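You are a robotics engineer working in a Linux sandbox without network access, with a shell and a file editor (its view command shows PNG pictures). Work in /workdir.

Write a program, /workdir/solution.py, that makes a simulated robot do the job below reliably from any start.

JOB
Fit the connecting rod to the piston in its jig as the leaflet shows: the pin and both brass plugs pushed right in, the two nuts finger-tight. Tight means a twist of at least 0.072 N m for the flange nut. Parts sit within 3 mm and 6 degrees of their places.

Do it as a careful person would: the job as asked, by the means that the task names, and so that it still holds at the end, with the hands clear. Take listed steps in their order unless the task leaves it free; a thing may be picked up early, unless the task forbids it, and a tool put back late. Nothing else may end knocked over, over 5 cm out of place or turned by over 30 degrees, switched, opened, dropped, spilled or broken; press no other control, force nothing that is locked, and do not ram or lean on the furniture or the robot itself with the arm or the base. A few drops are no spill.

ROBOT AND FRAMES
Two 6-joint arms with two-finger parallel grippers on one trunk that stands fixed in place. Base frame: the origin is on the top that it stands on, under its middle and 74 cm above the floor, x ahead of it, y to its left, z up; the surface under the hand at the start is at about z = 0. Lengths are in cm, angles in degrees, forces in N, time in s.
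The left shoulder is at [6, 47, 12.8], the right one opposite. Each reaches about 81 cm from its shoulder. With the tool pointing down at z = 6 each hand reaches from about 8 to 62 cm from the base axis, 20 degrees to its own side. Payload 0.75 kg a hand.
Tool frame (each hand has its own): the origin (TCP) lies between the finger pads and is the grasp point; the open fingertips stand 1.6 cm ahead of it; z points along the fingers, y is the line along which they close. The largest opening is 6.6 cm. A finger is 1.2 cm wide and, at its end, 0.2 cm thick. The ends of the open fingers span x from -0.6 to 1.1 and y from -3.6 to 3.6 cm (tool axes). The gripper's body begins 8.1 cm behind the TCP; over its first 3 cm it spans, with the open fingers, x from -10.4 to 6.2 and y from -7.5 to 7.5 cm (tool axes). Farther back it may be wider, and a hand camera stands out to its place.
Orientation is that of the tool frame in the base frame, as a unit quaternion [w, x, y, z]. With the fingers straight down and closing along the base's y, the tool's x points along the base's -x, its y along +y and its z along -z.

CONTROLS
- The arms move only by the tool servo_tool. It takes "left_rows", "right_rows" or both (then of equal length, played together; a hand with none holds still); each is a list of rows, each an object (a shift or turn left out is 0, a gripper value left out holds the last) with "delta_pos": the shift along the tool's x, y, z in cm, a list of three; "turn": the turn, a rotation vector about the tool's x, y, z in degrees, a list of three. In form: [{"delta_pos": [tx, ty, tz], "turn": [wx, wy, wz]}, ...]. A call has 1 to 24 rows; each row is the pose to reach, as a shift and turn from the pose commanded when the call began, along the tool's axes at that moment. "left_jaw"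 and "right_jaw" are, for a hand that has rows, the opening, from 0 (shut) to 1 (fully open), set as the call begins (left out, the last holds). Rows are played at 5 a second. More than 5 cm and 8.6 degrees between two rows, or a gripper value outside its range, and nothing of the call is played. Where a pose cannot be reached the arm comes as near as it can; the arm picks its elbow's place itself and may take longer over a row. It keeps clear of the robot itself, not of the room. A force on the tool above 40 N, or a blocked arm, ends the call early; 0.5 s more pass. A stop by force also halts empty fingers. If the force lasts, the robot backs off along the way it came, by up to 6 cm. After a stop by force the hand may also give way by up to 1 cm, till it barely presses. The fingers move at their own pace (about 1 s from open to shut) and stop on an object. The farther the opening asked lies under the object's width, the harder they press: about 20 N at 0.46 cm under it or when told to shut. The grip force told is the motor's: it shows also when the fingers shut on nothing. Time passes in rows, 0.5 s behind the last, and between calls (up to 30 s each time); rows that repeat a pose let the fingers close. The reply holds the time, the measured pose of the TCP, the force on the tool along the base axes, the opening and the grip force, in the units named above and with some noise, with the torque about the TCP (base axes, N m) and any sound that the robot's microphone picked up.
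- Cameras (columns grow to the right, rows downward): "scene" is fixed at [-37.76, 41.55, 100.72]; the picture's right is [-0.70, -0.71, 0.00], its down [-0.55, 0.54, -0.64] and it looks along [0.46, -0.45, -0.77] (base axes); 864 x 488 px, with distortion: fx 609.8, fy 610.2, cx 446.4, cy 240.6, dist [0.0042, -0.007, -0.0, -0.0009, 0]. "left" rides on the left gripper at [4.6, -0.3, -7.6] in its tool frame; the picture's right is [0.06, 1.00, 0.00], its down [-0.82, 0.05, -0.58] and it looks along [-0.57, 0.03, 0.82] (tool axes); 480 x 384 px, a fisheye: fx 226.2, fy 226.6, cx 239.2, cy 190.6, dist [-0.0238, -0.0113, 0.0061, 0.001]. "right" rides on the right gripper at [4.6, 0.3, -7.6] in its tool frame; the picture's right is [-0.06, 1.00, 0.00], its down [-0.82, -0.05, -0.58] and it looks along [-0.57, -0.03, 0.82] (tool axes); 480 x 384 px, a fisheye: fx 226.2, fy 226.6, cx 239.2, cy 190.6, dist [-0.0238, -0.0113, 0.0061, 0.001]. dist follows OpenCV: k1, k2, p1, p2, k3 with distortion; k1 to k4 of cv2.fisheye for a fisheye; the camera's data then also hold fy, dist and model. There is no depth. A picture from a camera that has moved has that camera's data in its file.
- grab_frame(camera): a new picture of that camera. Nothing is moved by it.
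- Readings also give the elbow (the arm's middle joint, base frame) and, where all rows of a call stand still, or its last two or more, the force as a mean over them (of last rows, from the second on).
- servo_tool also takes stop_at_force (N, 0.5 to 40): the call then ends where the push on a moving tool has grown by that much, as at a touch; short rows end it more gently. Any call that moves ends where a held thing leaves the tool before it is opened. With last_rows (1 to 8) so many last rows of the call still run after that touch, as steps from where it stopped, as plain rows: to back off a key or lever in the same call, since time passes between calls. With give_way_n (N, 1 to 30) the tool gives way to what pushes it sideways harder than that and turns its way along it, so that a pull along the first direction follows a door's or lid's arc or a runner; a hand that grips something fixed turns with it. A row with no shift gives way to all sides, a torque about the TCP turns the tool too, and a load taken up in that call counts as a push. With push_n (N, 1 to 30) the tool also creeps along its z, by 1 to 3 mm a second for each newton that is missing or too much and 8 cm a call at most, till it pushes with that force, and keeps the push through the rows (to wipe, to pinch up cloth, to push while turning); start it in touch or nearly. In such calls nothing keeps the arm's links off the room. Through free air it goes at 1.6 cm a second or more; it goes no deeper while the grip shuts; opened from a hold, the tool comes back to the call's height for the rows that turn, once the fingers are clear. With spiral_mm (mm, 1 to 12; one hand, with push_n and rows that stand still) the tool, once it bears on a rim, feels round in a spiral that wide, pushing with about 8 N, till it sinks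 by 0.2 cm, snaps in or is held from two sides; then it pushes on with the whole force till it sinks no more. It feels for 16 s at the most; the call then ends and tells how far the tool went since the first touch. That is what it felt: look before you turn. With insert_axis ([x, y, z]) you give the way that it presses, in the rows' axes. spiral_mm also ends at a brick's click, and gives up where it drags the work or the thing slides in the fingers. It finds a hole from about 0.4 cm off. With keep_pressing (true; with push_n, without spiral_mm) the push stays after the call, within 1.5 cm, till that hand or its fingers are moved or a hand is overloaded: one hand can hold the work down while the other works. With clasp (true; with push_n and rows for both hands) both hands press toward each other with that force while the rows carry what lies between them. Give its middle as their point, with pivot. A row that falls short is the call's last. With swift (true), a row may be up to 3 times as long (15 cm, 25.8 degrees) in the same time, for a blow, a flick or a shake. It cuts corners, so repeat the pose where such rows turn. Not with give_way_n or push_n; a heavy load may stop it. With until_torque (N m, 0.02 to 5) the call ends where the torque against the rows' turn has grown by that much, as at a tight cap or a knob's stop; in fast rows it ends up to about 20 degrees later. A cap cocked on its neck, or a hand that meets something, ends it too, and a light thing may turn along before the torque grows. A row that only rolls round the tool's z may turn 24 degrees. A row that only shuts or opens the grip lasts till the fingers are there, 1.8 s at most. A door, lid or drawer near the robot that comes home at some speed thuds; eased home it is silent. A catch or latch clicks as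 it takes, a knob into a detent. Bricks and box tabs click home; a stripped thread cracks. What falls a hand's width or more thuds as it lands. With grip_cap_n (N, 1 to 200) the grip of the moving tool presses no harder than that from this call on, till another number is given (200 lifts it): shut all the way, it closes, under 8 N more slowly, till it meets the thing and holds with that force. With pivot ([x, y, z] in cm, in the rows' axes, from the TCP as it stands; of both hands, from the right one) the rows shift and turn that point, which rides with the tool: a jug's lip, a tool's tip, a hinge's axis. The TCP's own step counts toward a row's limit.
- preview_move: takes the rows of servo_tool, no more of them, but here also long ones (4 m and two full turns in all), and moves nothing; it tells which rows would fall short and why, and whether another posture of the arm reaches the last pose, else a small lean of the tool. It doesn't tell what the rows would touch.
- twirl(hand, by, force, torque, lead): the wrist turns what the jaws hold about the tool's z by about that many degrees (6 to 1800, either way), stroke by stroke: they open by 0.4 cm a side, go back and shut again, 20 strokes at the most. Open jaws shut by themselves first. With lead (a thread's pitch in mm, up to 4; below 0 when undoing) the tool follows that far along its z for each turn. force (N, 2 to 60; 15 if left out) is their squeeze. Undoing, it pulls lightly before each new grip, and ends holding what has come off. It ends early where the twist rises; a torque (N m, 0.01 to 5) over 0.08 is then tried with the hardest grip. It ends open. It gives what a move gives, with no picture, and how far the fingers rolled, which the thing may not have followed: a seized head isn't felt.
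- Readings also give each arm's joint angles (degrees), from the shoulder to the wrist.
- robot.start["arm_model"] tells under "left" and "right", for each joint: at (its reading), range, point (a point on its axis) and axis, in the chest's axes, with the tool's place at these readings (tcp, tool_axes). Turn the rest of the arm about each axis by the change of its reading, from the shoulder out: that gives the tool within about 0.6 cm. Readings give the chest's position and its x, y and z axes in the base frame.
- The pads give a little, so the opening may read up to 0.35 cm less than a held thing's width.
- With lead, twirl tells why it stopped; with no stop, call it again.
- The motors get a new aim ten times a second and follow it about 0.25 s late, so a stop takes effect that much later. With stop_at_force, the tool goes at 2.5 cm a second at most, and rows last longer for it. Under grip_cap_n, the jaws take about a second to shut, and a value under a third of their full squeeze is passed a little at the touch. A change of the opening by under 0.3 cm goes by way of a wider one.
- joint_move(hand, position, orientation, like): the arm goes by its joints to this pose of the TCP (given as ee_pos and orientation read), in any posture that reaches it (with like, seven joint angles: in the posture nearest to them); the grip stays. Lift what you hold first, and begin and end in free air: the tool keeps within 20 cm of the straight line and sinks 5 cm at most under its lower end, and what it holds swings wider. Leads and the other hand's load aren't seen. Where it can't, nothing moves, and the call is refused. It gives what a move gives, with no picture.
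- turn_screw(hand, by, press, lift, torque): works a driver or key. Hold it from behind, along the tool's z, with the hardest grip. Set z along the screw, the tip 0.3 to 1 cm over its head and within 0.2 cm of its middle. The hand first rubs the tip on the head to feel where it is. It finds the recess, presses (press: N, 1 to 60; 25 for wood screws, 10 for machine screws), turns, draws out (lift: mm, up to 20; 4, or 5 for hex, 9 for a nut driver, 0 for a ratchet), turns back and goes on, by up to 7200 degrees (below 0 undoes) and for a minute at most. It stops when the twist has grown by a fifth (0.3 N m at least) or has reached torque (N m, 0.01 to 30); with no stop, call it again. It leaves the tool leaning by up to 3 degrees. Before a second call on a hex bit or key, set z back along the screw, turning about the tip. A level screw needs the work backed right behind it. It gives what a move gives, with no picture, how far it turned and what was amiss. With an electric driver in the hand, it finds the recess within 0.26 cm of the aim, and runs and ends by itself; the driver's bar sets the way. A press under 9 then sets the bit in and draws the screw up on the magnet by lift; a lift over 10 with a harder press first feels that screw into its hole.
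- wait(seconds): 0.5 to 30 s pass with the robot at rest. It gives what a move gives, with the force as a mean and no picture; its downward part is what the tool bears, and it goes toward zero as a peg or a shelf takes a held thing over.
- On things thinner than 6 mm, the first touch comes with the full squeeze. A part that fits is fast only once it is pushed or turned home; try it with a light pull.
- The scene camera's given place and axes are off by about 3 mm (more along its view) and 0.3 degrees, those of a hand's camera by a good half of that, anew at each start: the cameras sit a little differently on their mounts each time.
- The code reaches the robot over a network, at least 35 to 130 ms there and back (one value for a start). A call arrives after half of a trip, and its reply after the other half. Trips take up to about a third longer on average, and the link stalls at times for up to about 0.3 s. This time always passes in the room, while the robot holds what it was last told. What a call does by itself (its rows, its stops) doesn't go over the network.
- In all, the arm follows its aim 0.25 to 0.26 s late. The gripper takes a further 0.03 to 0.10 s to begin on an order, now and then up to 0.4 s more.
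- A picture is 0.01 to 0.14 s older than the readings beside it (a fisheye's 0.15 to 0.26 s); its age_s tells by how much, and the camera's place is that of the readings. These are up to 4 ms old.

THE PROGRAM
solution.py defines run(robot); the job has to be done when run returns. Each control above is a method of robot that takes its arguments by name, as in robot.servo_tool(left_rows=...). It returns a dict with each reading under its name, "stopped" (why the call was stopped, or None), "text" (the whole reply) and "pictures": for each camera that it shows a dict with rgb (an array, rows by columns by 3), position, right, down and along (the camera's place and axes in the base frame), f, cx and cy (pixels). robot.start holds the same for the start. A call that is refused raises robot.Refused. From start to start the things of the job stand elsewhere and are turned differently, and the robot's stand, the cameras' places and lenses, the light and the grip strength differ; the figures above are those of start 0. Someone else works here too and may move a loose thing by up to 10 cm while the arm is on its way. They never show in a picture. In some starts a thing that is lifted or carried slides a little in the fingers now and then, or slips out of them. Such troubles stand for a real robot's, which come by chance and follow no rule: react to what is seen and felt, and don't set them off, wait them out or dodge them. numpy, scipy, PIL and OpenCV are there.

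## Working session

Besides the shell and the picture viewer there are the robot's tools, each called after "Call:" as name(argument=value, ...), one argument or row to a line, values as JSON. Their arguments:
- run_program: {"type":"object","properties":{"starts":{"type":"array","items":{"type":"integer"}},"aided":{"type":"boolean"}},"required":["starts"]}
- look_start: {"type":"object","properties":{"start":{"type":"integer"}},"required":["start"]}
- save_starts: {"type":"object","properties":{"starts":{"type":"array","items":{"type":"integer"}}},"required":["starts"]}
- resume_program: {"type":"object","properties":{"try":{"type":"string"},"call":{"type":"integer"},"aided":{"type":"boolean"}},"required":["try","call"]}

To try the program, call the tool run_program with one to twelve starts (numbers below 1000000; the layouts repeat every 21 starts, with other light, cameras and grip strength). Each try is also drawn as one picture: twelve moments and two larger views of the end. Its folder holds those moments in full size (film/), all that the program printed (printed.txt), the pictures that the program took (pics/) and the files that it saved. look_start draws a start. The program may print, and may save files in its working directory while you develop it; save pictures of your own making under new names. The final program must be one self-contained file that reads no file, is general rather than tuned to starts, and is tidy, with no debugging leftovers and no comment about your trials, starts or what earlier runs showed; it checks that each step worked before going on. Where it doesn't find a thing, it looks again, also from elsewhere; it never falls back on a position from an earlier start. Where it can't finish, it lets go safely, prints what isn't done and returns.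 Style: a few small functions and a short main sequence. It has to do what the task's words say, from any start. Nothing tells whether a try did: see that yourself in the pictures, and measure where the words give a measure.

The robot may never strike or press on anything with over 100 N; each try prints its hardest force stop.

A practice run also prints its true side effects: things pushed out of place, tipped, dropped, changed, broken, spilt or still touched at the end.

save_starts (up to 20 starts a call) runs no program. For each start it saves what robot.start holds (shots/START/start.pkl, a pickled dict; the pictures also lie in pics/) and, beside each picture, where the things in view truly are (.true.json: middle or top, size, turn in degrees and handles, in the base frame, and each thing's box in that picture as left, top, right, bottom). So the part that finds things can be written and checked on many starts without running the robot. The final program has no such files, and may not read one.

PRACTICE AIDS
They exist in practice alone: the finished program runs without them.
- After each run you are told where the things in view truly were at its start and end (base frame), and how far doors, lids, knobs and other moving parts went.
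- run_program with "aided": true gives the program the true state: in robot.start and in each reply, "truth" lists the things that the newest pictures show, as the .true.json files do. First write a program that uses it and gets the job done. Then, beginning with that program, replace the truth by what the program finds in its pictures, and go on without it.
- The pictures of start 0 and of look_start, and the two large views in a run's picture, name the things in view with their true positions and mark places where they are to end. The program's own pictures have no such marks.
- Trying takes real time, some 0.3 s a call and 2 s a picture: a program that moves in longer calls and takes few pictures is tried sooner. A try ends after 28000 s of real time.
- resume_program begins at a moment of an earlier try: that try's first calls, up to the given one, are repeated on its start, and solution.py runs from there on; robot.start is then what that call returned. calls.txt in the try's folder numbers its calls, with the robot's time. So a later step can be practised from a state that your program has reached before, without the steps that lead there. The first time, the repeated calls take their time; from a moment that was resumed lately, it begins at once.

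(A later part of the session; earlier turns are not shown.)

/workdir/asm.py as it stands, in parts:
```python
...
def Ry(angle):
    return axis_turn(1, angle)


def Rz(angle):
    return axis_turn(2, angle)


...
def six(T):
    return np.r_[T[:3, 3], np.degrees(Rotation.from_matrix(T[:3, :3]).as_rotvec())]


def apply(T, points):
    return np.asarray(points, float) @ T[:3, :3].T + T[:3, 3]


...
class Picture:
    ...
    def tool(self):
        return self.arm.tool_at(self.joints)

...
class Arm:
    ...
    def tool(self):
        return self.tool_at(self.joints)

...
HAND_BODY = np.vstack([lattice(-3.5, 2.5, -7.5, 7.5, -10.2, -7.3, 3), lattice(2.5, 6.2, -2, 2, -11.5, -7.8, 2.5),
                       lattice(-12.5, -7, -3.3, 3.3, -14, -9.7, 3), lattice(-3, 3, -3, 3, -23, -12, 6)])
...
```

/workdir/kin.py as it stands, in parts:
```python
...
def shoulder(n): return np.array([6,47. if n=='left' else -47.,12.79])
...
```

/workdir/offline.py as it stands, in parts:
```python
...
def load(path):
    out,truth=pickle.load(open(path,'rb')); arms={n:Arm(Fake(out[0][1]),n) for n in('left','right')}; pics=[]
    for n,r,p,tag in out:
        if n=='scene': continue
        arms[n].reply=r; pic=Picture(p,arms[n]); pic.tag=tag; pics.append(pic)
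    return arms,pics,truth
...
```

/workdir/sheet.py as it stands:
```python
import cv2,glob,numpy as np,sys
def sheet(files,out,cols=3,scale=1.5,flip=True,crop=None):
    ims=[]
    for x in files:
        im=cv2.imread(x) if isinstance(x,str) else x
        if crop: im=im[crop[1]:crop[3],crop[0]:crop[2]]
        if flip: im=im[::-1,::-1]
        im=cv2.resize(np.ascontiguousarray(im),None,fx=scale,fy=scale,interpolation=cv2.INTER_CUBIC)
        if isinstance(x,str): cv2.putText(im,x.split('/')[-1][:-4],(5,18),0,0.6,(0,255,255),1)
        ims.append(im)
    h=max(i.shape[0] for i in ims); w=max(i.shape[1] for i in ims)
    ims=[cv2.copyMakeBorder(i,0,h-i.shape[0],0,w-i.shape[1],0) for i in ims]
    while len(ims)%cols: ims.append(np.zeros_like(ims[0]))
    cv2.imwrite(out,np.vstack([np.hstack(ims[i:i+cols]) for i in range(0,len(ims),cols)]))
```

Call:
run_program(
  starts=[21,22,23,25,33,35],
  aided=true,
)

```text
start 21: the program crashed; ended at 90 s after 46 calls; force stops 0; side effects: none; picture: runs/024_start21/film.png
truly, at the start (base frame, cm): connecting rod middle [30.3, 6.0, 9.0], turned -74.0 degrees; gudgeon pin middle [2.8, 20.1, 0.8], turned -11.0 degrees; pin plug middle [9.9, 5.4, 0.7], turned 93.0 degrees; pin plug middle [11.6, 32.6, 0.7], turned 94.0 degrees; rod shell middle [17.4, 7.5, 0.8], turned 124.0 degrees; setting mandrel middle [17.0, -35.0, 1.7], turned -5.0 degrees; rod cap middle [13.5, -19.4, 1.1], turned -42.0 degrees; flange nut middle [2.8, -18.1, 0.5], turned 156.0 degrees; flange nut middle [20.1, -43.5, 0.5], turned -81.0 degrees; leaflet middle [41.9, -36.0, 13.3], turned -82.0 degrees; blue bench bin middle [59.0, 42.0, 3.8], turned -87.0 degrees; mandrel holder middle [22.1, -32.6, 1.1], turned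 -72.0 degrees; pin holder middle [15.6, 21.7, 1.1], turned -73.0 degrees
truly, at the end (base frame, cm): connecting rod middle [30.3, 6.0, 9.0], turned -74.0 degrees; gudgeon pin middle [2.8, 20.1, 0.8], turned -11.0 degrees; pin plug middle [9.9, 5.4, 0.7], turned 93.0 degrees; pin plug middle [11.6, 32.6, 0.7], turned 94.0 degrees; rod shell middle [17.4, 7.5, 0.8], turned 124.0 degrees; setting mandrel middle [17.0, -35.0, 1.7], turned -5.0 degrees; rod cap middle [13.5, -19.4, 1.1], turned -42.0 degrees; flange nut middle [2.8, -18.1, 0.5], turned 156.0 degrees; flange nut middle [20.1, -43.5, 0.5], turned -81.0 degrees; pin holder middle [15.6, 21.7, 1.1], turned -73.0 degrees; leaflet middle [41.9, -36.0, 13.3], turned -82.0 degrees; mandrel holder middle [22.1, -32.6, 1.1], turned -72.0 degrees; rod holder middle [30.3, 6.1, 6.1], turned -74.0 degrees; nut holder middle [9.0, -34.0, 0.9], turned -90.0 degrees; piston middle [16.0, -5.0, 7.1], turned -90.0 degrees
Traceback (most recent call last):
  File "solution.py", line 16, in run
    out.append((t['name'],t,st.inspect([*t['centre'][:2],1.0],(17,22,28))))
                            ~~~~~~~~~~^^^^^^^^^^^^^^^^^^^^^^^^^^^^^^^^^^^
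  File "/workdir/asm.py", line 845, in inspect
    return [self.look(arm, T) for cost, T in views[arm] if cost < 25]
            ~~~~~~~~~^^^^^^^^
  File "/workdir/asm.py", line 774, in look
    self.go(arm, T, 6.6, hold=2)
    ~~~~~~~^^^^^^^^^^^^^^^^^^^^^
  File "/workdir/asm.py", line 767, in go
    raise Trouble("the arm was stopped on its way")
asm.Trouble: the arm was stopped on its way

start 22: the program ran to its end; ended at 211 s after 98 calls; force stops 0; side effects: none; picture: runs/024_start22/film.png
truly, at the start (base frame, cm): connecting rod middle [8.6, -23.7, 9.0], turned 69.0 degrees; gudgeon pin middle [26.5, -33.4, 1.5], turned 164.0 degrees; pin plug middle [20.9, -20.2, 0.7], turned -173.0 degrees; pin plug middle [22.3, -40.8, 1.4], turned -41.0 degrees; rod shell middle [1.4, 18.3, 0.8], turned -136.0 degrees; setting mandrel middle [6.0, 26.2, 1.7], turned -113.0 degrees; rod cap middle [32.7, 9.7, 1.1], turned -51.0 degrees; flange nut middle [28.5, 21.5, 0.5], turned -33.0 degrees; flange nut middle [29.9, 25.3, 0.5], turned -97.0 degrees; piston middle [14.0, -10.0, 7.1], turned 90.0 degrees; nut holder middle [21.0, 19.0, 0.9], turned 90.0 degrees; pin holder middle [24.9, -36.3, 1.1], turned 53.0 degrees; rod holder middle [8.6, -23.7, 6.1], turned 69.0 degrees; mandrel holder middle [9.0, 14.0, 1.1], turned 90.0 degrees
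truly, at the end (base frame, cm): connecting rod middle [8.6, -23.7, 9.0], turned 69.0 degrees; gudgeon pin middle [26.5, -33.4, 1.5], turned 164.0 degrees; pin plug middle [20.9, -20.2, 0.7], turned -173.0 degrees; pin plug middle [22.3, -40.8, 1.4], turned -41.0 degrees; rod shell middle [1.4, 18.3, 0.8], turned -136.0 degrees; setting mandrel middle [6.0, 26.2, 1.7], turned -113.0 degrees; rod cap middle [32.7, 9.7, 1.1], turned -51.0 degrees; flange nut middle [28.5, 21.5, 0.5], turned -33.0 degrees; flange nut middle [29.9, 25.3, 0.5], turned -97.0 degrees; pin holder middle [24.9, -36.3, 1.1], turned 53.0 degrees; rod holder middle [8.6, -23.7, 6.1], turned 69.0 degrees; piston middle [14.0, -10.0, 7.1], turned 90.0 degrees; nut holder middle [21.0, 19.0, 0.9], turned 90.0 degrees

start 23: the program crashed; ended at 56 s after 35 calls; force stops 0; side effects: none; picture: runs/024_start23/film.png
truly, at the start (base frame, cm): connecting rod middle [-0.7, -26.0, 9.0], turned 115.0 degrees; gudgeon pin middle [29.4, -35.7, 0.8], turned -173.0 degrees; pin plug middle [28.5, -26.4, 0.7], turned -56.0 degrees; pin plug middle [31.7, -40.5, 0.7], turned 78.0 degrees; rod shell middle [9.7, -5.3, 1.8], turned -46.0 degrees; setting mandrel middle [19.9, -5.9, 2.7], turned 120.0 degrees; rod cap middle [21.3, 7.9, 1.1], turned -16.0 degrees; flange nut middle [30.8, 19.1, 0.5], turned -147.0 degrees; flange nut middle [15.0, 25.8, 0.5], turned 99.0 degrees; piston middle [14.0, -10.0, 7.1], turned 90.0 degrees; pin holder middle [22.0, -36.0, 1.1], turned 90.0 degrees; rod holder middle [-0.7, -26.0, 6.1], turned 115.0 degrees; nut holder middle [21.0, 19.0, 0.9], turned 90.0 degrees
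truly, at the end (base frame, cm): connecting rod middle [-0.7, -26.0, 9.0], turned 115.0 degrees; gudgeon pin middle [29.4, -35.7, 0.8], turned -173.0 degrees; pin plug middle [28.5, -26.4, 0.7], turned -56.0 degrees; pin plug middle [31.7, -40.5, 0.7], turned 78.0 degrees; rod shell middle [9.7, -5.3, 1.8], turned -46.0 degrees; setting mandrel middle [19.9, -5.9, 2.7], turned 120.0 degrees; rod cap middle [21.3, 7.9, 1.1], turned -16.0 degrees; flange nut middle [30.8, 19.1, 0.5], turned -147.0 degrees; flange nut middle [15.0, 25.8, 0.5], turned 99.0 degrees; piston middle [14.0, -10.0, 7.1], turned 90.0 degrees; rod holder middle [-0.7, -26.0, 6.1], turned 115.0 degrees; pin holder middle [22.0, -36.0, 1.1], turned 90.0 degrees; mandrel holder middle [9.0, 14.0, 1.1], turned 90.0 degrees; nut holder middle [21.0, 19.0, 0.9], turned 90.0 degrees
Traceback (most recent call last):
  File "solution.py", line 5, in run
    st=Station(robot); st.survey(); st.calibrate(); note('cal',st.calibration.x,'cpu',time.process_time()-t0)
                                    ~~~~~~~~~~~~^^
  File "/workdir/asm.py", line 833, in calibrate
    raise Trouble("the jig was not seen")
asm.Trouble: the jig was not seen

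start 25: the program crashed; ended at 231 s after 99 calls; force stops 0; side effects: none; picture: runs/024_start25/film.png
truly, at the start (base frame, cm): connecting rod middle [28.3, 17.1, 9.0], turned -120.0 degrees; gudgeon pin middle [-6.2, 28.2, 0.8], turned 124.0 degrees; pin plug middle [9.1, 21.2, 0.7], turned -142.0 degrees; pin plug middle [-3.1, 34.7, 0.7], turned -112.0 degrees; rod shell middle [18.4, -12.6, 1.1], turned -93.0 degrees; setting mandrel middle [7.0, -32.6, 1.7], turned 28.0 degrees; rod cap middle [7.2, -15.3, 1.1], turned -65.0 degrees; flange nut middle [-7.7, -21.0, 0.5], turned 96.0 degrees; flange nut middle [9.8, -27.5, 0.5], turned -90.0 degrees; leaflet middle [34.4, -27.7, 13.3], turned -83.0 degrees; piston middle [11.0, 5.0, 7.1], turned -90.0 degrees; rod holder middle [28.3, 17.1, 6.1], turned -120.0 degrees; mandrel holder middle [16.0, -19.1, 1.1], turned -85.0 degrees; nut holder middle [4.0, -24.0, 0.9], turned -90.0 degrees
truly, at the end (base frame, cm): connecting rod middle [28.3, 17.1, 9.0], turned -120.0 degrees; gudgeon pin middle [-6.2, 28.2, 0.8], turned 124.0 degrees; pin plug middle [9.1, 21.2, 0.7], turned -142.0 degrees; pin plug middle [-3.1, 34.7, 0.7], turned -112.0 degrees; rod shell middle [17.9, -6.8, 0.8], turned -93.0 degrees; setting mandrel middle [7.0, -32.6, 1.7], turned 28.0 degrees; rod cap middle [7.2, -15.3, 1.1], turned -65.0 degrees; flange nut middle [-7.7, -21.0, 0.5], turned 96.0 degrees; flange nut middle [9.8, -27.5, 0.5], turned -90.0 degrees; nut holder middle [4.0, -24.0, 0.9], turned -90.0 degrees; mandrel holder middle [16.0, -19.1, 1.1], turned -85.0 degrees; leaflet middle [34.4, -27.7, 13.3], turned -83.0 degrees; blue bench bin middle [54.0, 52.0, 3.8], turned -87.0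 degrees; pin holder middle [3.0, 31.0, 1.1], turned -90.0 degrees; rod holder middle [28.3, 17.1, 6.1], turned -120.0 degrees
Traceback (most recent call last):
  File "solution.py", line 16, in run
    out.append((t['name'],t,st.inspect([*t['centre'][:2],1.0],(17,22,28))))
                            ~~~~~~~~~~^^^^^^^^^^^^^^^^^^^^^^^^^^^^^^^^^^^
  File "/workdir/asm.py", line 845, in inspect
    return [self.look(arm, T) for cost, T in views[arm] if cost < 25]
            ~~~~~~~~~^^^^^^^^
  File "/workdir/asm.py", line 774, in look
    self.go(arm, T, 6.6, hold=2)
    ~~~~~~~^^^^^^^^^^^^^^^^^^^^^
  File "/workdir/asm.py", line 767, in go
    raise Trouble("the arm was stopped on its way")
asm.Trouble: the arm was stopped on its way

start 33: the program crashed; ended at 83 s after 46 calls; force stops 0; side effects: none; picture: runs/024_start33/film.png
truly, at the start (base frame, cm): connecting rod middle [33.8, 17.9, 9.0], turned -59.0 degrees; gudgeon pin middle [13.4, 15.0, 1.2], turned -144.0 degrees; pin plug middle [22.1, 10.5, 1.0], turned -106.0 degrees; pin plug middle [12.8, 32.5, 0.7], turned 114.0 degrees; rod shell middle [25.3, -21.4, 1.1], turned -41.0 degrees; setting mandrel middle [14.1, -9.6, 1.7], turned 163.0 degrees; rod cap middle [8.7, -17.0, 1.1], turned 45.0 degrees; flange nut middle [22.8, -12.0, 0.5], turned -174.0 degrees; flange nut middle [9.6, -29.6, 1.7], turned -12.0 degrees; leaflet middle [49.6, -22.4, 13.3], turned -107.0 degrees; mandrel holder middle [21.7, -23.9, 1.1], turned -91.0 degrees; blue bench bin middle [59.0, 47.0, 3.8], turned -87.0 degrees; nut holder middle [7.8, -28.3, 0.9], turned -110.0 degrees; piston middle [16.0, 0.0, 7.1], turned -90.0 degrees; rod holder middle [33.8, 17.9, 6.1], turned -59.0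 degrees
truly, at the end (base frame, cm): connecting rod middle [33.8, 17.9, 9.0], turned -59.0 degrees; gudgeon pin middle [13.4, 15.0, 1.2], turned -144.0 degrees; pin plug middle [22.1, 10.5, 1.0], turned -106.0 degrees; pin plug middle [12.8, 32.5, 0.7], turned 114.0 degrees; rod shell middle [25.3, -21.4, 1.1], turned -41.0 degrees; setting mandrel middle [14.1, -9.6, 1.7], turned 163.0 degrees; rod cap middle [8.7, -17.0, 1.1], turned 45.0 degrees; flange nut middle [22.8, -12.0, 0.5], turned -174.0 degrees; flange nut middle [9.6, -29.6, 1.7], turned -12.0 degrees; pin holder middle [15.4, 19.3, 1.1], turned -60.0 degrees; rod holder middle [33.8, 17.9, 6.1], turned -59.0 degrees; piston middle [16.0, 0.0, 7.1], turned -90.0 degrees; mandrel holder middle [21.7, -23.9, 1.1], turned -91.0 degrees; nut holder middle [7.8, -28.3, 0.9], turned -110.0 degrees; leaflet middle [49.6, -22.4, 13.3], turned -107.0 degrees
Traceback (most recent call last):
  File "solution.py", line 16, in run
    out.append((t['name'],t,st.inspect([*t['centre'][:2],1.0],(17,22,28))))
                            ~~~~~~~~~~^^^^^^^^^^^^^^^^^^^^^^^^^^^^^^^^^^^
  File "/workdir/asm.py", line 845, in inspect
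    return [self.look(arm, T) for cost, T in views[arm] if cost < 25]
            ~~~~~~~~~^^^^^^^^
  File "/workdir/asm.py", line 774, in look
    self.go(arm, T, 6.6, hold=2)
    ~~~~~~~^^^^^^^^^^^^^^^^^^^^^
  File "/workdir/asm.py", line 767, in go
    raise Trouble("the arm was stopped on its way")
asm.Trouble: the arm was stopped on its way

start 35: the program crashed; ended at 51 s after 30 calls; force stops 0; side effects: none; picture: runs/024_start35/film.png
truly, at the start (base frame, cm): connecting rod middle [32.5, 9.9, 9.0], turned -92.0 degrees; gudgeon pin middle [23.6, 18.5, 0.8], turned -82.0 degrees; pin plug middle [9.8, 11.0, 0.7], turned 137.0 degrees; pin plug middle [0.0, 32.7, 0.7], turned -145.0 degrees; rod shell middle [15.8, -31.6, 0.8], turned -170.0 degrees; setting mandrel middle [31.0, 1.2, 1.7], turned -177.0 degrees; rod cap middle [11.7, -13.0, 1.1], turned 146.0 degrees; flange nut middle [-3.0, -13.0, 0.5], turned -120.0 degrees; flange nut middle [14.9, -27.3, 0.5], turned 144.0 degrees; leaflet middle [40.8, -30.3, 13.3], turned -82.0 degrees; mandrel holder middle [21.0, -24.0, 1.1], turned -90.0 degrees; nut holder middle [10.3, -23.3, 0.9], turned -111.0 degrees; blue bench bin middle [59.0, 47.0, 3.8], turned -87.0 degrees; pin holder middle [20.1, 18.5, 1.1], turned -76.0 degrees
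truly, at the end (base frame, cm): connecting rod middle [32.5, 9.9, 9.0], turned -92.0 degrees; gudgeon pin middle [23.6, 18.5, 0.8], turned -82.0 degrees; pin plug middle [9.8, 11.0, 0.7], turned 137.0 degrees; rod shell middle [15.8, -31.6, 0.8], turned -170.0 degrees; setting mandrel middle [31.0, 1.2, 1.7], turned -177.0 degrees; rod cap middle [11.7, -13.0, 1.1], turned 146.0 degrees; flange nut middle [-3.0, -13.0, 0.5], turned -120.0 degrees; flange nut middle [14.9, -27.3, 0.5], turned 144.0 degrees; piston middle [16.0, 0.0, 7.1], turned -90.0 degrees; nut holder middle [10.3, -23.3, 0.9], turned -111.0 degrees; pin holder middle [20.1, 18.5, 1.1], turned -76.0 degrees; mandrel holder middle [21.0, -24.0, 1.1], turned -90.0 degrees; blue bench bin middle [59.0, 47.0, 3.8], turned -87.0 degrees
Traceback (most recent call last):
  File "solution.py", line 5, in run
    st=Station(robot); st.survey(); st.calibrate(); note('cal',st.calibration.x,'cpu',time.process_time()-t0)
                                    ~~~~~~~~~~~~^^
  File "/workdir/asm.py", line 833, in calibrate
    raise Trouble("the jig was not seen")
asm.Trouble: the jig was not seen
```

```bash
cd /workdir; for s in 21 23 25 33 35 22; do echo == $s; grep -v "route [0-9]* 0.0$" runs/024_start$s/log.txt | cut -c1-330 | tail -22; done
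```

```text
== 21
[35 57s] jig [16.75 -5.    0.    0.    0.   90.  ] 0 [array([0.63, 0.41]), array([0.59, 0.37]), array([0.6 , 0.36]), array([0.65, 0.45]), array([0.55, 0.39]), array([0.54, 0.33]), array([0.55, 0.35]), array([0.58, 0.42])]
[35 57s] cal [-0.06  0.82  0.19  1.1  -0.42 -0.13 -2.49  1.34 -1.58  0.01  0.16  0.08 -0.12  0.23  0.1  -0.66 -0.08 -0.16  1.96  0.81  0.13 -0.01 -0.16 -0.    0.33  0.13 -0.06] cpu 12.28
[36 57s] TRUTH piston [([16.0, -5.0, 7.1], -90.0, 0)]
[36 57s] holder [(np.float32(0.5847056), array([30.25,  6.  ,  0.  ,  0.  ,  0.  , 15.  ])), (np.float32(0.18984087), array([16.25, -4.  ,  0.  ,  0.  ,  0.  ,  0.  ]))]
[36 57s] views left [7.7  3.2  7.92]
[43 80s] pin plug [11.6, 32.6, 0.7]
[43 80s] views left [0. 0. 0.]
[46 90s] !! servo_tool None ["left hand out of reach, approached as far as the arm can: row 16 (row 16: the arm would meet the robot's body; short by 0.5 cm and 0.0 degrees)"]
[46 90s] cpu 16.21
[46 90s] MB 235.71
== 23
[35 56s] jig [ 13.  -10.5   0.    0.    0.   60. ] 0 [array([0.42, 0.24]), array([0.29, 0.25]), array([0.27, 0.21]), array([0.33, 0.23]), array([0.31, 0.21]), array([0.26, 0.23]), array([0.35, 0.25]), array([0.3 , 0.24])]
== 25
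[36 55s] TRUTH piston [([11.0, 5.0, 7.1], -90.0, 0)]
[36 55s] holder [(np.float32(0.5583493), array([ 29.  ,  17.25,   0.  ,   0.  ,   0.  , 150.  ])), (np.float32(0.20086344), array([ 12.,   5.,   0.,   0.,   0., 105.]))]
[36 55s] views left [3. 3. 3.]
[43 80s] pin plug [-3.1, 34.7, 0.7]
[43 80s] views left [3.67 4.99 3.93]
[50 97s] gudgeon pin [-6.2, 28.2, 0.8]
[50 97s] views left [0.   0.48 0.  ]
[58 115s] pin plug [9.1, 21.2, 0.7]
[58 115s] views left [0. 1. 0.]
[65 138s] rod shell [18.4, -12.6, 1.1]
[65 138s] views right [11.06  1.67  0.03]
[73 157s] rod cap [7.2, -15.3, 1.1]
[73 157s] views right [0. 0. 0.]
[80 178s] flange nut [-7.7, -21.0, 0.5]
[80 178s] views right [0. 0. 0.]
[87 195s] flange nut [9.8, -27.5, 0.5]
[87 195s] views right [10.84 13.57  3.69]
[95 216s] setting mandrel [7.0, -32.6, 1.7]
[95 216s] views right [10.8  10.76  5.29]
[99 231s] !! servo_tool None ["right hand out of reach, approached as far as the arm can: row 20 (row 20: the arm would meet the robot's body; short by 1.7 cm and 0.0 degrees)"]
[99 231s] cpu 26.33
[99 231s] MB 238.76
== 33
[35 54s] jig [17.   0.5  0.   0.   0.  90. ] 0 [array([0.55, 0.36]), array([0.55, 0.35]), array([0.57, 0.38]), array([0.61, 0.42]), array([0.52, 0.36]), array([0.56, 0.32]), array([0.54, 0.35]), array([0.58, 0.4 ])]
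[35 54s] cal [-0.34  1.05  0.01  0.13 -0.06  0.08 -0.97 -0.27  1.05 -0.02  0.22 -0.16 -0.24 -0.17  0.01 -1.13 -0.21 -0.22  4.08  0.46  0.23  0.02 -0.22 -0.15  0.09 -0.24 -0.1 ] cpu 12.38
[36 54s] TRUTH piston [([16.0, 0.0, 7.1], -90.0, 0)]
[36 54s] holder [(np.float32(0.5175667), array([33.75, 18.  ,  0.  ,  0.  ,  0.  , 30.  ])), (np.float32(0.17871471), array([10.  , 61.75,  0.  ,  0.  ,  0.  , 75.  ]))]
[36 54s] views left [3.51 3.   3.  ]
[43 76s] pin plug [12.8, 32.5, 0.7]
[43 76s] views left [0. 0. 0.]
[46 82s] !! servo_tool None ["left hand out of reach, approached as far as the arm can: row 2 (row 2: the arm would meet the robot's body; short by 0.3 cm and 4.0 degrees)"]
[46 82s] cpu 15.44
[46 82s] MB 234.65
== 35
[30 51s] jig [-9.5  6.   0.   0.   0.  45. ] 0 [array([0.14, 0.13]), array([0.13, 0.1 ]), array([0.16, 0.16]), array([0.11, 0.1 ]), array([0.11, 0.06])]
== 22
[36 57s] TRUTH piston [([14.0, -10.0, 7.1], 90.0, 0)]
[36 57s] holder [(np.float32(0.4848574), array([  8.  , -23.75,   0.  ,   0.  ,   0.  , 165.  ])), (np.float32(0.24936955), array([  8. , -62.5,   0. ,   0. ,   0. ,  90. ]))]
[36 57s] views right [3. 3. 3.]
[42 77s] setting mandrel [6.0, 26.2, 1.7]
[42 77s] views left [0. 0. 0.]
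[49 92s] flange nut [29.9, 25.3, 0.5]
[49 92s] views left [0.48 0.   0.48]
[56 112s] flange nut [28.5, 21.5, 0.5]
[56 112s] views left [0.48 0.   0.  ]
[63 128s] rod shell [1.4, 18.3, 0.8]
[63 128s] views left [0. 0. 0.]
[69 140s] rod cap [32.7, 9.7, 1.1]
[69 140s] views left [5.67 1.67 5.67]
[76 158s] pin plug [20.9, -20.2, 0.7]
[76 158s] views right [0.48 0.   1.  ]
[84 177s] gudgeon pin [26.5, -33.4, 1.5]
[84 177s] views right [0.64 0.   0.  ]
[88 186s] route 25 0.66
[91 194s] pin plug [22.3, -40.8, 1.4]
[91 194s] views right [0.   0.   1.32]
[98 211s] cpu 25.43
[98 211s] MB 233.48
```

```bash
cd /workdir && python - <<'EOF'
from offline import *
for s in (21,33,25):
    st,out,truth=pickle.load(open(f'runs/024_start{s}/out.pkl','rb')); a=st.busy
    print(s,a.joints,six(a.tool)[:3],a.tool[:3,2],a.tool[:3,0])
    X=apply(a.tool,HAND_BODY); q=a.joints
    U=apply(inv(a.shoulder@Rz(q[0])@Ry(q[1])),X); d=np.hypot(U[:,0],U[:,1]); i=d.argmin(); print('  upper arm',U[i],HAND_BODY[i])
    d=norm(X-a.shoulder[:3,3],axis=1); i=d.argmin(); print('  shoulder',d[i],X[i],HAND_BODY[i])
EOF
ls runs/024_start21 runs/024_start21/film; python - <<'EOF'
import sys; sys.path.insert(0,'/workdir')
from sheet import sheet; import glob
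sheet([sorted(glob.glob(f'/workdir/runs/024_start{s}/film/*'))[-1] for s in (21,33,25)],'/workdir/tmp/a.png',3,.7,False)
EOF
```

```text
21 [-48.86 -50.18 152.29  -4.65  70.58  55.93] [12.56 36.46 10.84] [-0.01 -0.17 -0.99] [ 0.18  0.97 -0.17]
  upper arm [ 6.19 -3.89 -0.07] [ 2.5 -7.5 -7.3]
  shoulder 7.312138209890868 [ 5.71 41.42 17.5 ] [ 2.5 -7.5 -7.3]
33 [-86.99 -36.38 151.01  10.73  66.12 -80.23] [ 9.86 33.18  8.15] [ 0.16  0.01 -0.99] [-0.97  0.2  -0.15]
  upper arm [ 6.39  1.47 -1.62] [ 2.5  7.5 -7.3]
  shoulder 6.752676764665566 [ 7.79 40.98 15.28] [ 2.5  7.5 -7.3]
25 [ 21.98 -67.15 140.1    6.06 106.32 -76.84] [  8.87 -42.61  19.02] [-0.02  0.18 -0.98] [ 0.17 -0.97 -0.18]
  upper arm [10.32  0.9   8.6 ] [ 2.5  7.5 -7.3]
  shoulder 12.96004783159836 [  6.96 -46.77  25.71] [ 2.5  2.5 -7.3]
runs/024_start21:
calls.txt
film
film.png
log.txt
out.pkl
pics
printed.txt
solution.py

runs/024_start21/film:
00_0s.png
01_7s.png
02_13s.png
03_28s.png
04_34s.png
05_39s.png
06_48s.png
07_54s.png
08_62s.png
09_76s.png
10_85s.png
11_90s.png
```

View /workdir/runs/024_start21/film.png

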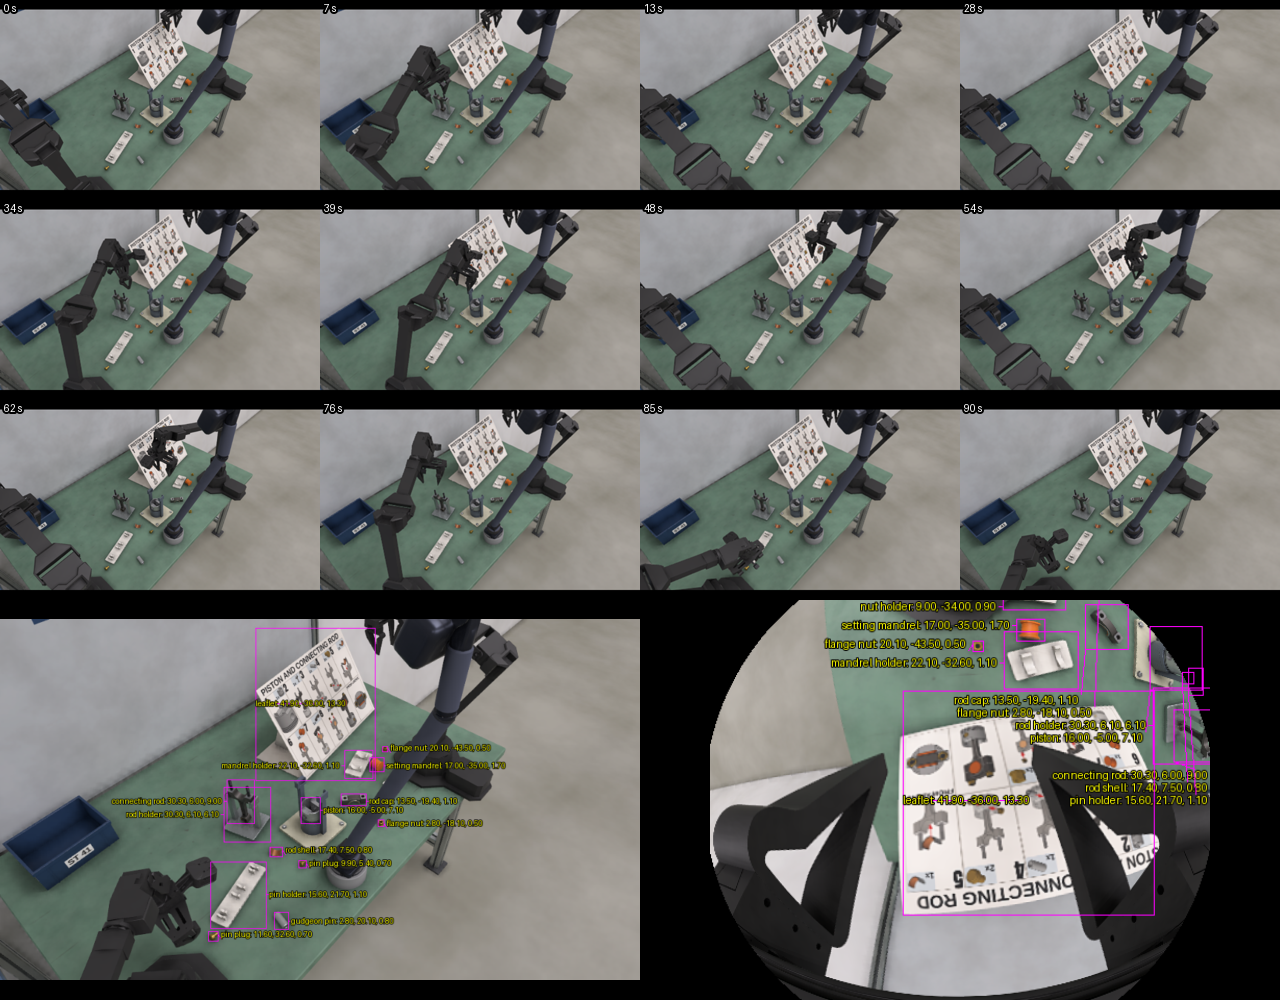

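```bash
cd /workdir && ls && wc -l src/*.py && cat src/a_geometry.py src/b_shapes.py
```

```text
__pycache__
an1.py
an2.py
an3.py
an4.py
asm.py
build.py
cam.py
dev.py
fit_finger.py
fit_jig.py
fit_parts.py
geo.py
kin.py
lib0.py
offline.py
pics
prep13.py
runs
shapefit.py
sheet.py
shots
solution.py
src
start0
t1.py
t_cal.py
t_cal2.py
t_cal3.py
t_col.py
t_col2.py
t_map.py
t_spot.py
tmp
truth.pkl
v.py
   80 src/a_geometry.py
  136 src/b_shapes.py
  180 src/c_pictures.py
  135 src/d_arm.py
   33 src/e_calibration.py
  179 src/f_bench.py
  104 src/g_station.py
  847 total
"""Fit a connecting rod to a piston in its jig. Lengths are in cm, angles in degrees."""
from functools import lru_cache
from itertools import product

import cv2
import numpy as np
from numpy.linalg import inv, norm
from scipy.optimize import least_squares
from scipy.spatial.transform import Rotation

cv2.setNumThreads(1)


def note(*words):
    pass


class Trouble(Exception):
    """A step did not go as planned."""


# ---------------------------------------------------------------- poses

def axis_turn(axis, angle):
    c, s = np.cos(np.radians(angle)), np.sin(np.radians(angle))
    j, k = (axis + 1) % 3, (axis + 2) % 3
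    T = np.eye(4)
    T[j, j], T[k, k], T[k, j], T[j, k] = c, c, s, -s
    return T


def Rx(angle):
    return axis_turn(0, angle)


def Ry(angle):
    return axis_turn(1, angle)


def Rz(angle):
    return axis_turn(2, angle)


def at(x=0.0, y=0.0, z=0.0):
    return np.array([[1.0, 0, 0, x], [0, 1, 0, y], [0, 0, 1, z], [0, 0, 0, 1]])


def pose(six):
    """The pose given by a shift and a rotation vector."""
    T = at(*six[:3])
    T[:3, :3] = cv2.Rodrigues(np.radians(np.asarray(six[3:], float)))[0]
    return T


def six(T):
    return np.r_[T[:3, 3], np.degrees(Rotation.from_matrix(T[:3, :3]).as_rotvec())]


def apply(T, points):
    return np.asarray(points, float) @ T[:3, :3].T + T[:3, 3]


def unit(v):
    return v / (norm(v, axis=-1, keepdims=True) + 1e-12)


def heading(v):
    return np.degrees(np.arctan2(v[1], v[0]))


def line(start, end, step=3.0):
    """Poses along the straight way from start to end."""
    d = six(inv(start) @ end)
    count = int(max(norm(d[:3]) / step, norm(d[3:]) / 7)) + 1
    return [start @ pose(d * (i + 1) / count) for i in range(count)]


DOWN = Ry(180)


# ---------------------------------------------------------------- shapes of the things

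def loft(loops, ends=True):
    """Triangles through closed loops, counter-clockwise about the way they advance."""
    loops = np.asarray(loops, float)
    k, m, _ = loops.shape
    corners = np.vstack([loops.reshape(-1, 3), loops[0].mean(0), loops[-1].mean(0)])
    faces = []
    for a in range(m):
        b = (a + 1) % m
        for i in range(0, (k - 1) * m, m):
            faces += [(i + a, i + b, i + m + b), (i + a, i + m + b, i + m + a)]
        if ends:
            faces += [(k * m, b, a), (k * m + 1, k * m - m + a, k * m - m + b)]
    return corners[np.array(faces)]


def circle(radius, z=0.0, sides=24):
    a = np.arange(sides) * 2 * np.pi / sides
    return np.c_[radius * np.cos(a), radius * np.sin(a), np.full(sides, z)]


def lathe(profile, sides=24, ends=True):
    return loft([circle(r, z, sides) for r, z in profile], ends)


def tube(inner, outer, z0, z1):
    return lathe([(inner, z0), (outer, z0), (outer, z1), (inner, z1), (inner, z0)], ends=False)


def prism(outline, z0, z1):
    return loft([np.c_[outline, np.full(len(outline), z)] for z in (z0, z1)])


def taper(*levels):
    """A solid through rectangles, each given as (x0, x1, y0, y1, z)."""
    return loft([[(a, c, z), (b, c, z), (b, d, z), (a, d, z)] for a, b, c, d, z in levels])


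def box(x0, x1, y0, y1, z0, z1):
    return taper((x0, x1, y0, y1, z0), (x0, x1, y0, y1, z1))


def plate(half_x, half_y, height, corner=0.6):
    a = np.radians([q * 90 + k * 22.5 for q in range(4) for k in range(5)])
    centres = np.repeat([(1, 1), (-1, 1), (-1, -1), (1, -1)], 5, 0) * [half_x - corner, half_y - corner]
    return prism(centres + corner * np.c_[np.cos(a), np.sin(a)], 0, height)


def arc(inner, outer, z0, z1, start, end):
    section = [(inner, 0, z0), (inner, 0, z1), (outer, 0, z1), (outer, 0, z0)]
    return loft([apply(Rz(a), section) for a in np.linspace(start, end, 13)])


def saddle(half, ys, lows, highs):
    return loft([[(-half, y, a), (-half, y, b), (half, y, b), (half, y, a)] for y, a, b in zip(ys, lows, highs)])


def moved(T, solids):
    return [apply(T, solid) for solid in solids]


def paired(*solids):
    return [*solids, *moved(Rz(180), solids)]


def posts(foot, top):
    """Two posts with the pockets that take the ears of the rod."""
    return paired(box(-0.7, 0.7, 3.16, 4.3, foot, top - 2), box(-1.49, 1.49, 3.07, 4.31, top - 2, top - 1.2),
                  box(-1.49, 1.49, 3.55, 4.31, top - 1.2, top), box(1.25, 1.49, 3.07, 3.55, top - 1.2, top),
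                  box(-1.49, -1.25, 3.07, 3.55, top - 1.2, top))


class Shape:
    """Solids, with sample points on the edges that a picture may show."""

    def __init__(self, solids, step=0.25):
        self.solids, self.faces = solids, np.vstack(solids)
        rows = []
        for solid in solids:
            normals = unit(np.cross(solid[:, 1] - solid[:, 0], solid[:, 2] - solid[:, 0]))
            unpaired = {}
            for face, normal in zip(solid.round(5), normals):
                for a, b in zip(face, np.roll(face, -1, 0)):
                    other = unpaired.pop((*b, *a), None)
                    if other is None:
                        unpaired[(*a, *b)] = normal
                    elif normal @ other < 0.9995:
                        n = int(norm(b - a) / step) + 1
                        rows += [(a + (b - a) * (i + 0.5) / n, (b - a) / n, normal, other) for i in range(n)]
        self.points, self.along, self.left, self.right = np.moveaxis(np.array(rows), 1, 0)
        self.sharp = (self.left * self.right).sum(1) < 0.75


def jig_solids():
    """The jig with the piston: x runs along the pin, the origin is on the bench."""
    y = np.linspace(-1.4, 1.4, 5)
    boss = prism([*zip(np.sqrt(2.9 ** 2 - y * y), y), (1.04, 1.4), (1.04, -1.4)], 5.8, 8.7)
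    bolts = [apply(at(5.5, side), lathe([(0.69, 1), (0.69, 1.69)], 12)) for side in (5.5, -5.5)]
    return [plate(6.6, 6.6, 1), lathe([(3.39, 1), (3.39, 5.8)], 32), *posts(1, 16.3),
            *paired(boss, arc(2.55, 2.9, 5.8, 9.4, 28.9, 151.1), *bolts)]


def rod_solids():
    """The origin is the centre of the big end, the studs point along z."""
    a = np.linspace(np.pi, 0, 13)
    big_end = saddle(0.95, [-3.5, *1.55 * np.cos(a), 3.5], np.full(15, -2.1), [0, *-1.55 * np.sin(a), 0])
    shank = taper(*[(-0.45, 0.45, -w, w, z) for w, z in ((0.57, -9), (0.73, -3.7), (1.35, -2.1))])
    return [big_end, shank, apply(at(z=-10) @ Ry(90), tube(0.81, 1.23, -0.83, 0.83)),
            *paired(apply(at(y=2.55), lathe([(0.35, 0), (0.35, 3.3)], 16)))]


def cap_solids():
    a = np.linspace(np.pi, 0, 13)
    y = np.r_[-1.82, 1.45 * np.cos(a), 1.82]
    return [saddle(0.85, y, np.r_[0, 1.45 * np.sin(a), 0], 2.27 - 0.09 * y * y),
            *paired(box(-0.92, 0.92, 1.82, 3.5, 0, 2.25), apply(at(y=2.55), lathe([(0.46, -0.01), (0.46, 2.26)], 12)))]


def finger_solids(gap):
    return paired(apply(at(y=gap / 2), taper((-1.5, 1.5, 0, 3.4, -7.3), (-2.9, 2.7, 0.5, 3.1, -5.3),
                                             (-2.17, 1.92, 0.4, 2.63, -4), (-0.17, 0.8, 0, 0.22, 1.6))))


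JIG = Shape(jig_solids(), 0.4)
ROD = Shape(rod_solids())
ROD_HOLDER = Shape(moved(at(z=-13), [plate(4.5, 4.8, 1.12), *posts(1.12, 12.1)]) + ROD.solids, 0.35)
PIN = Shape(moved(Ry(90), [tube(0.46, 0.8, -2, 2)]), 0.2)
PLUG = Shape(moved(Ry(90), [lathe([(0.8, -1), (0.8, -0.15), (0.44, -0.15), (0.44, 1)])]), 0.15)
SHELL = Shape(moved(Ry(90), [arc(1.4, 1.55, -0.95, 0.95, -90, 90)]), 0.15)
MANDREL = Shape(moved(Ry(90), [lathe([(1.7, -1.4), (1.7, -1.15), (1.4, -1.15), (1.4, 1.15), (1.7, 1.15), (1.7, 1.4)])]))
CAP = Shape(cap_solids(), 0.2)
NUT = Shape([lathe([(0.82, 0), (0.82, 0.15)]), lathe([(0.74, 0.15), (0.74, 1.05)], 6),
             lathe([(0.42, -0.01), (0.42, 1.06)], 12)], 0.15)
```

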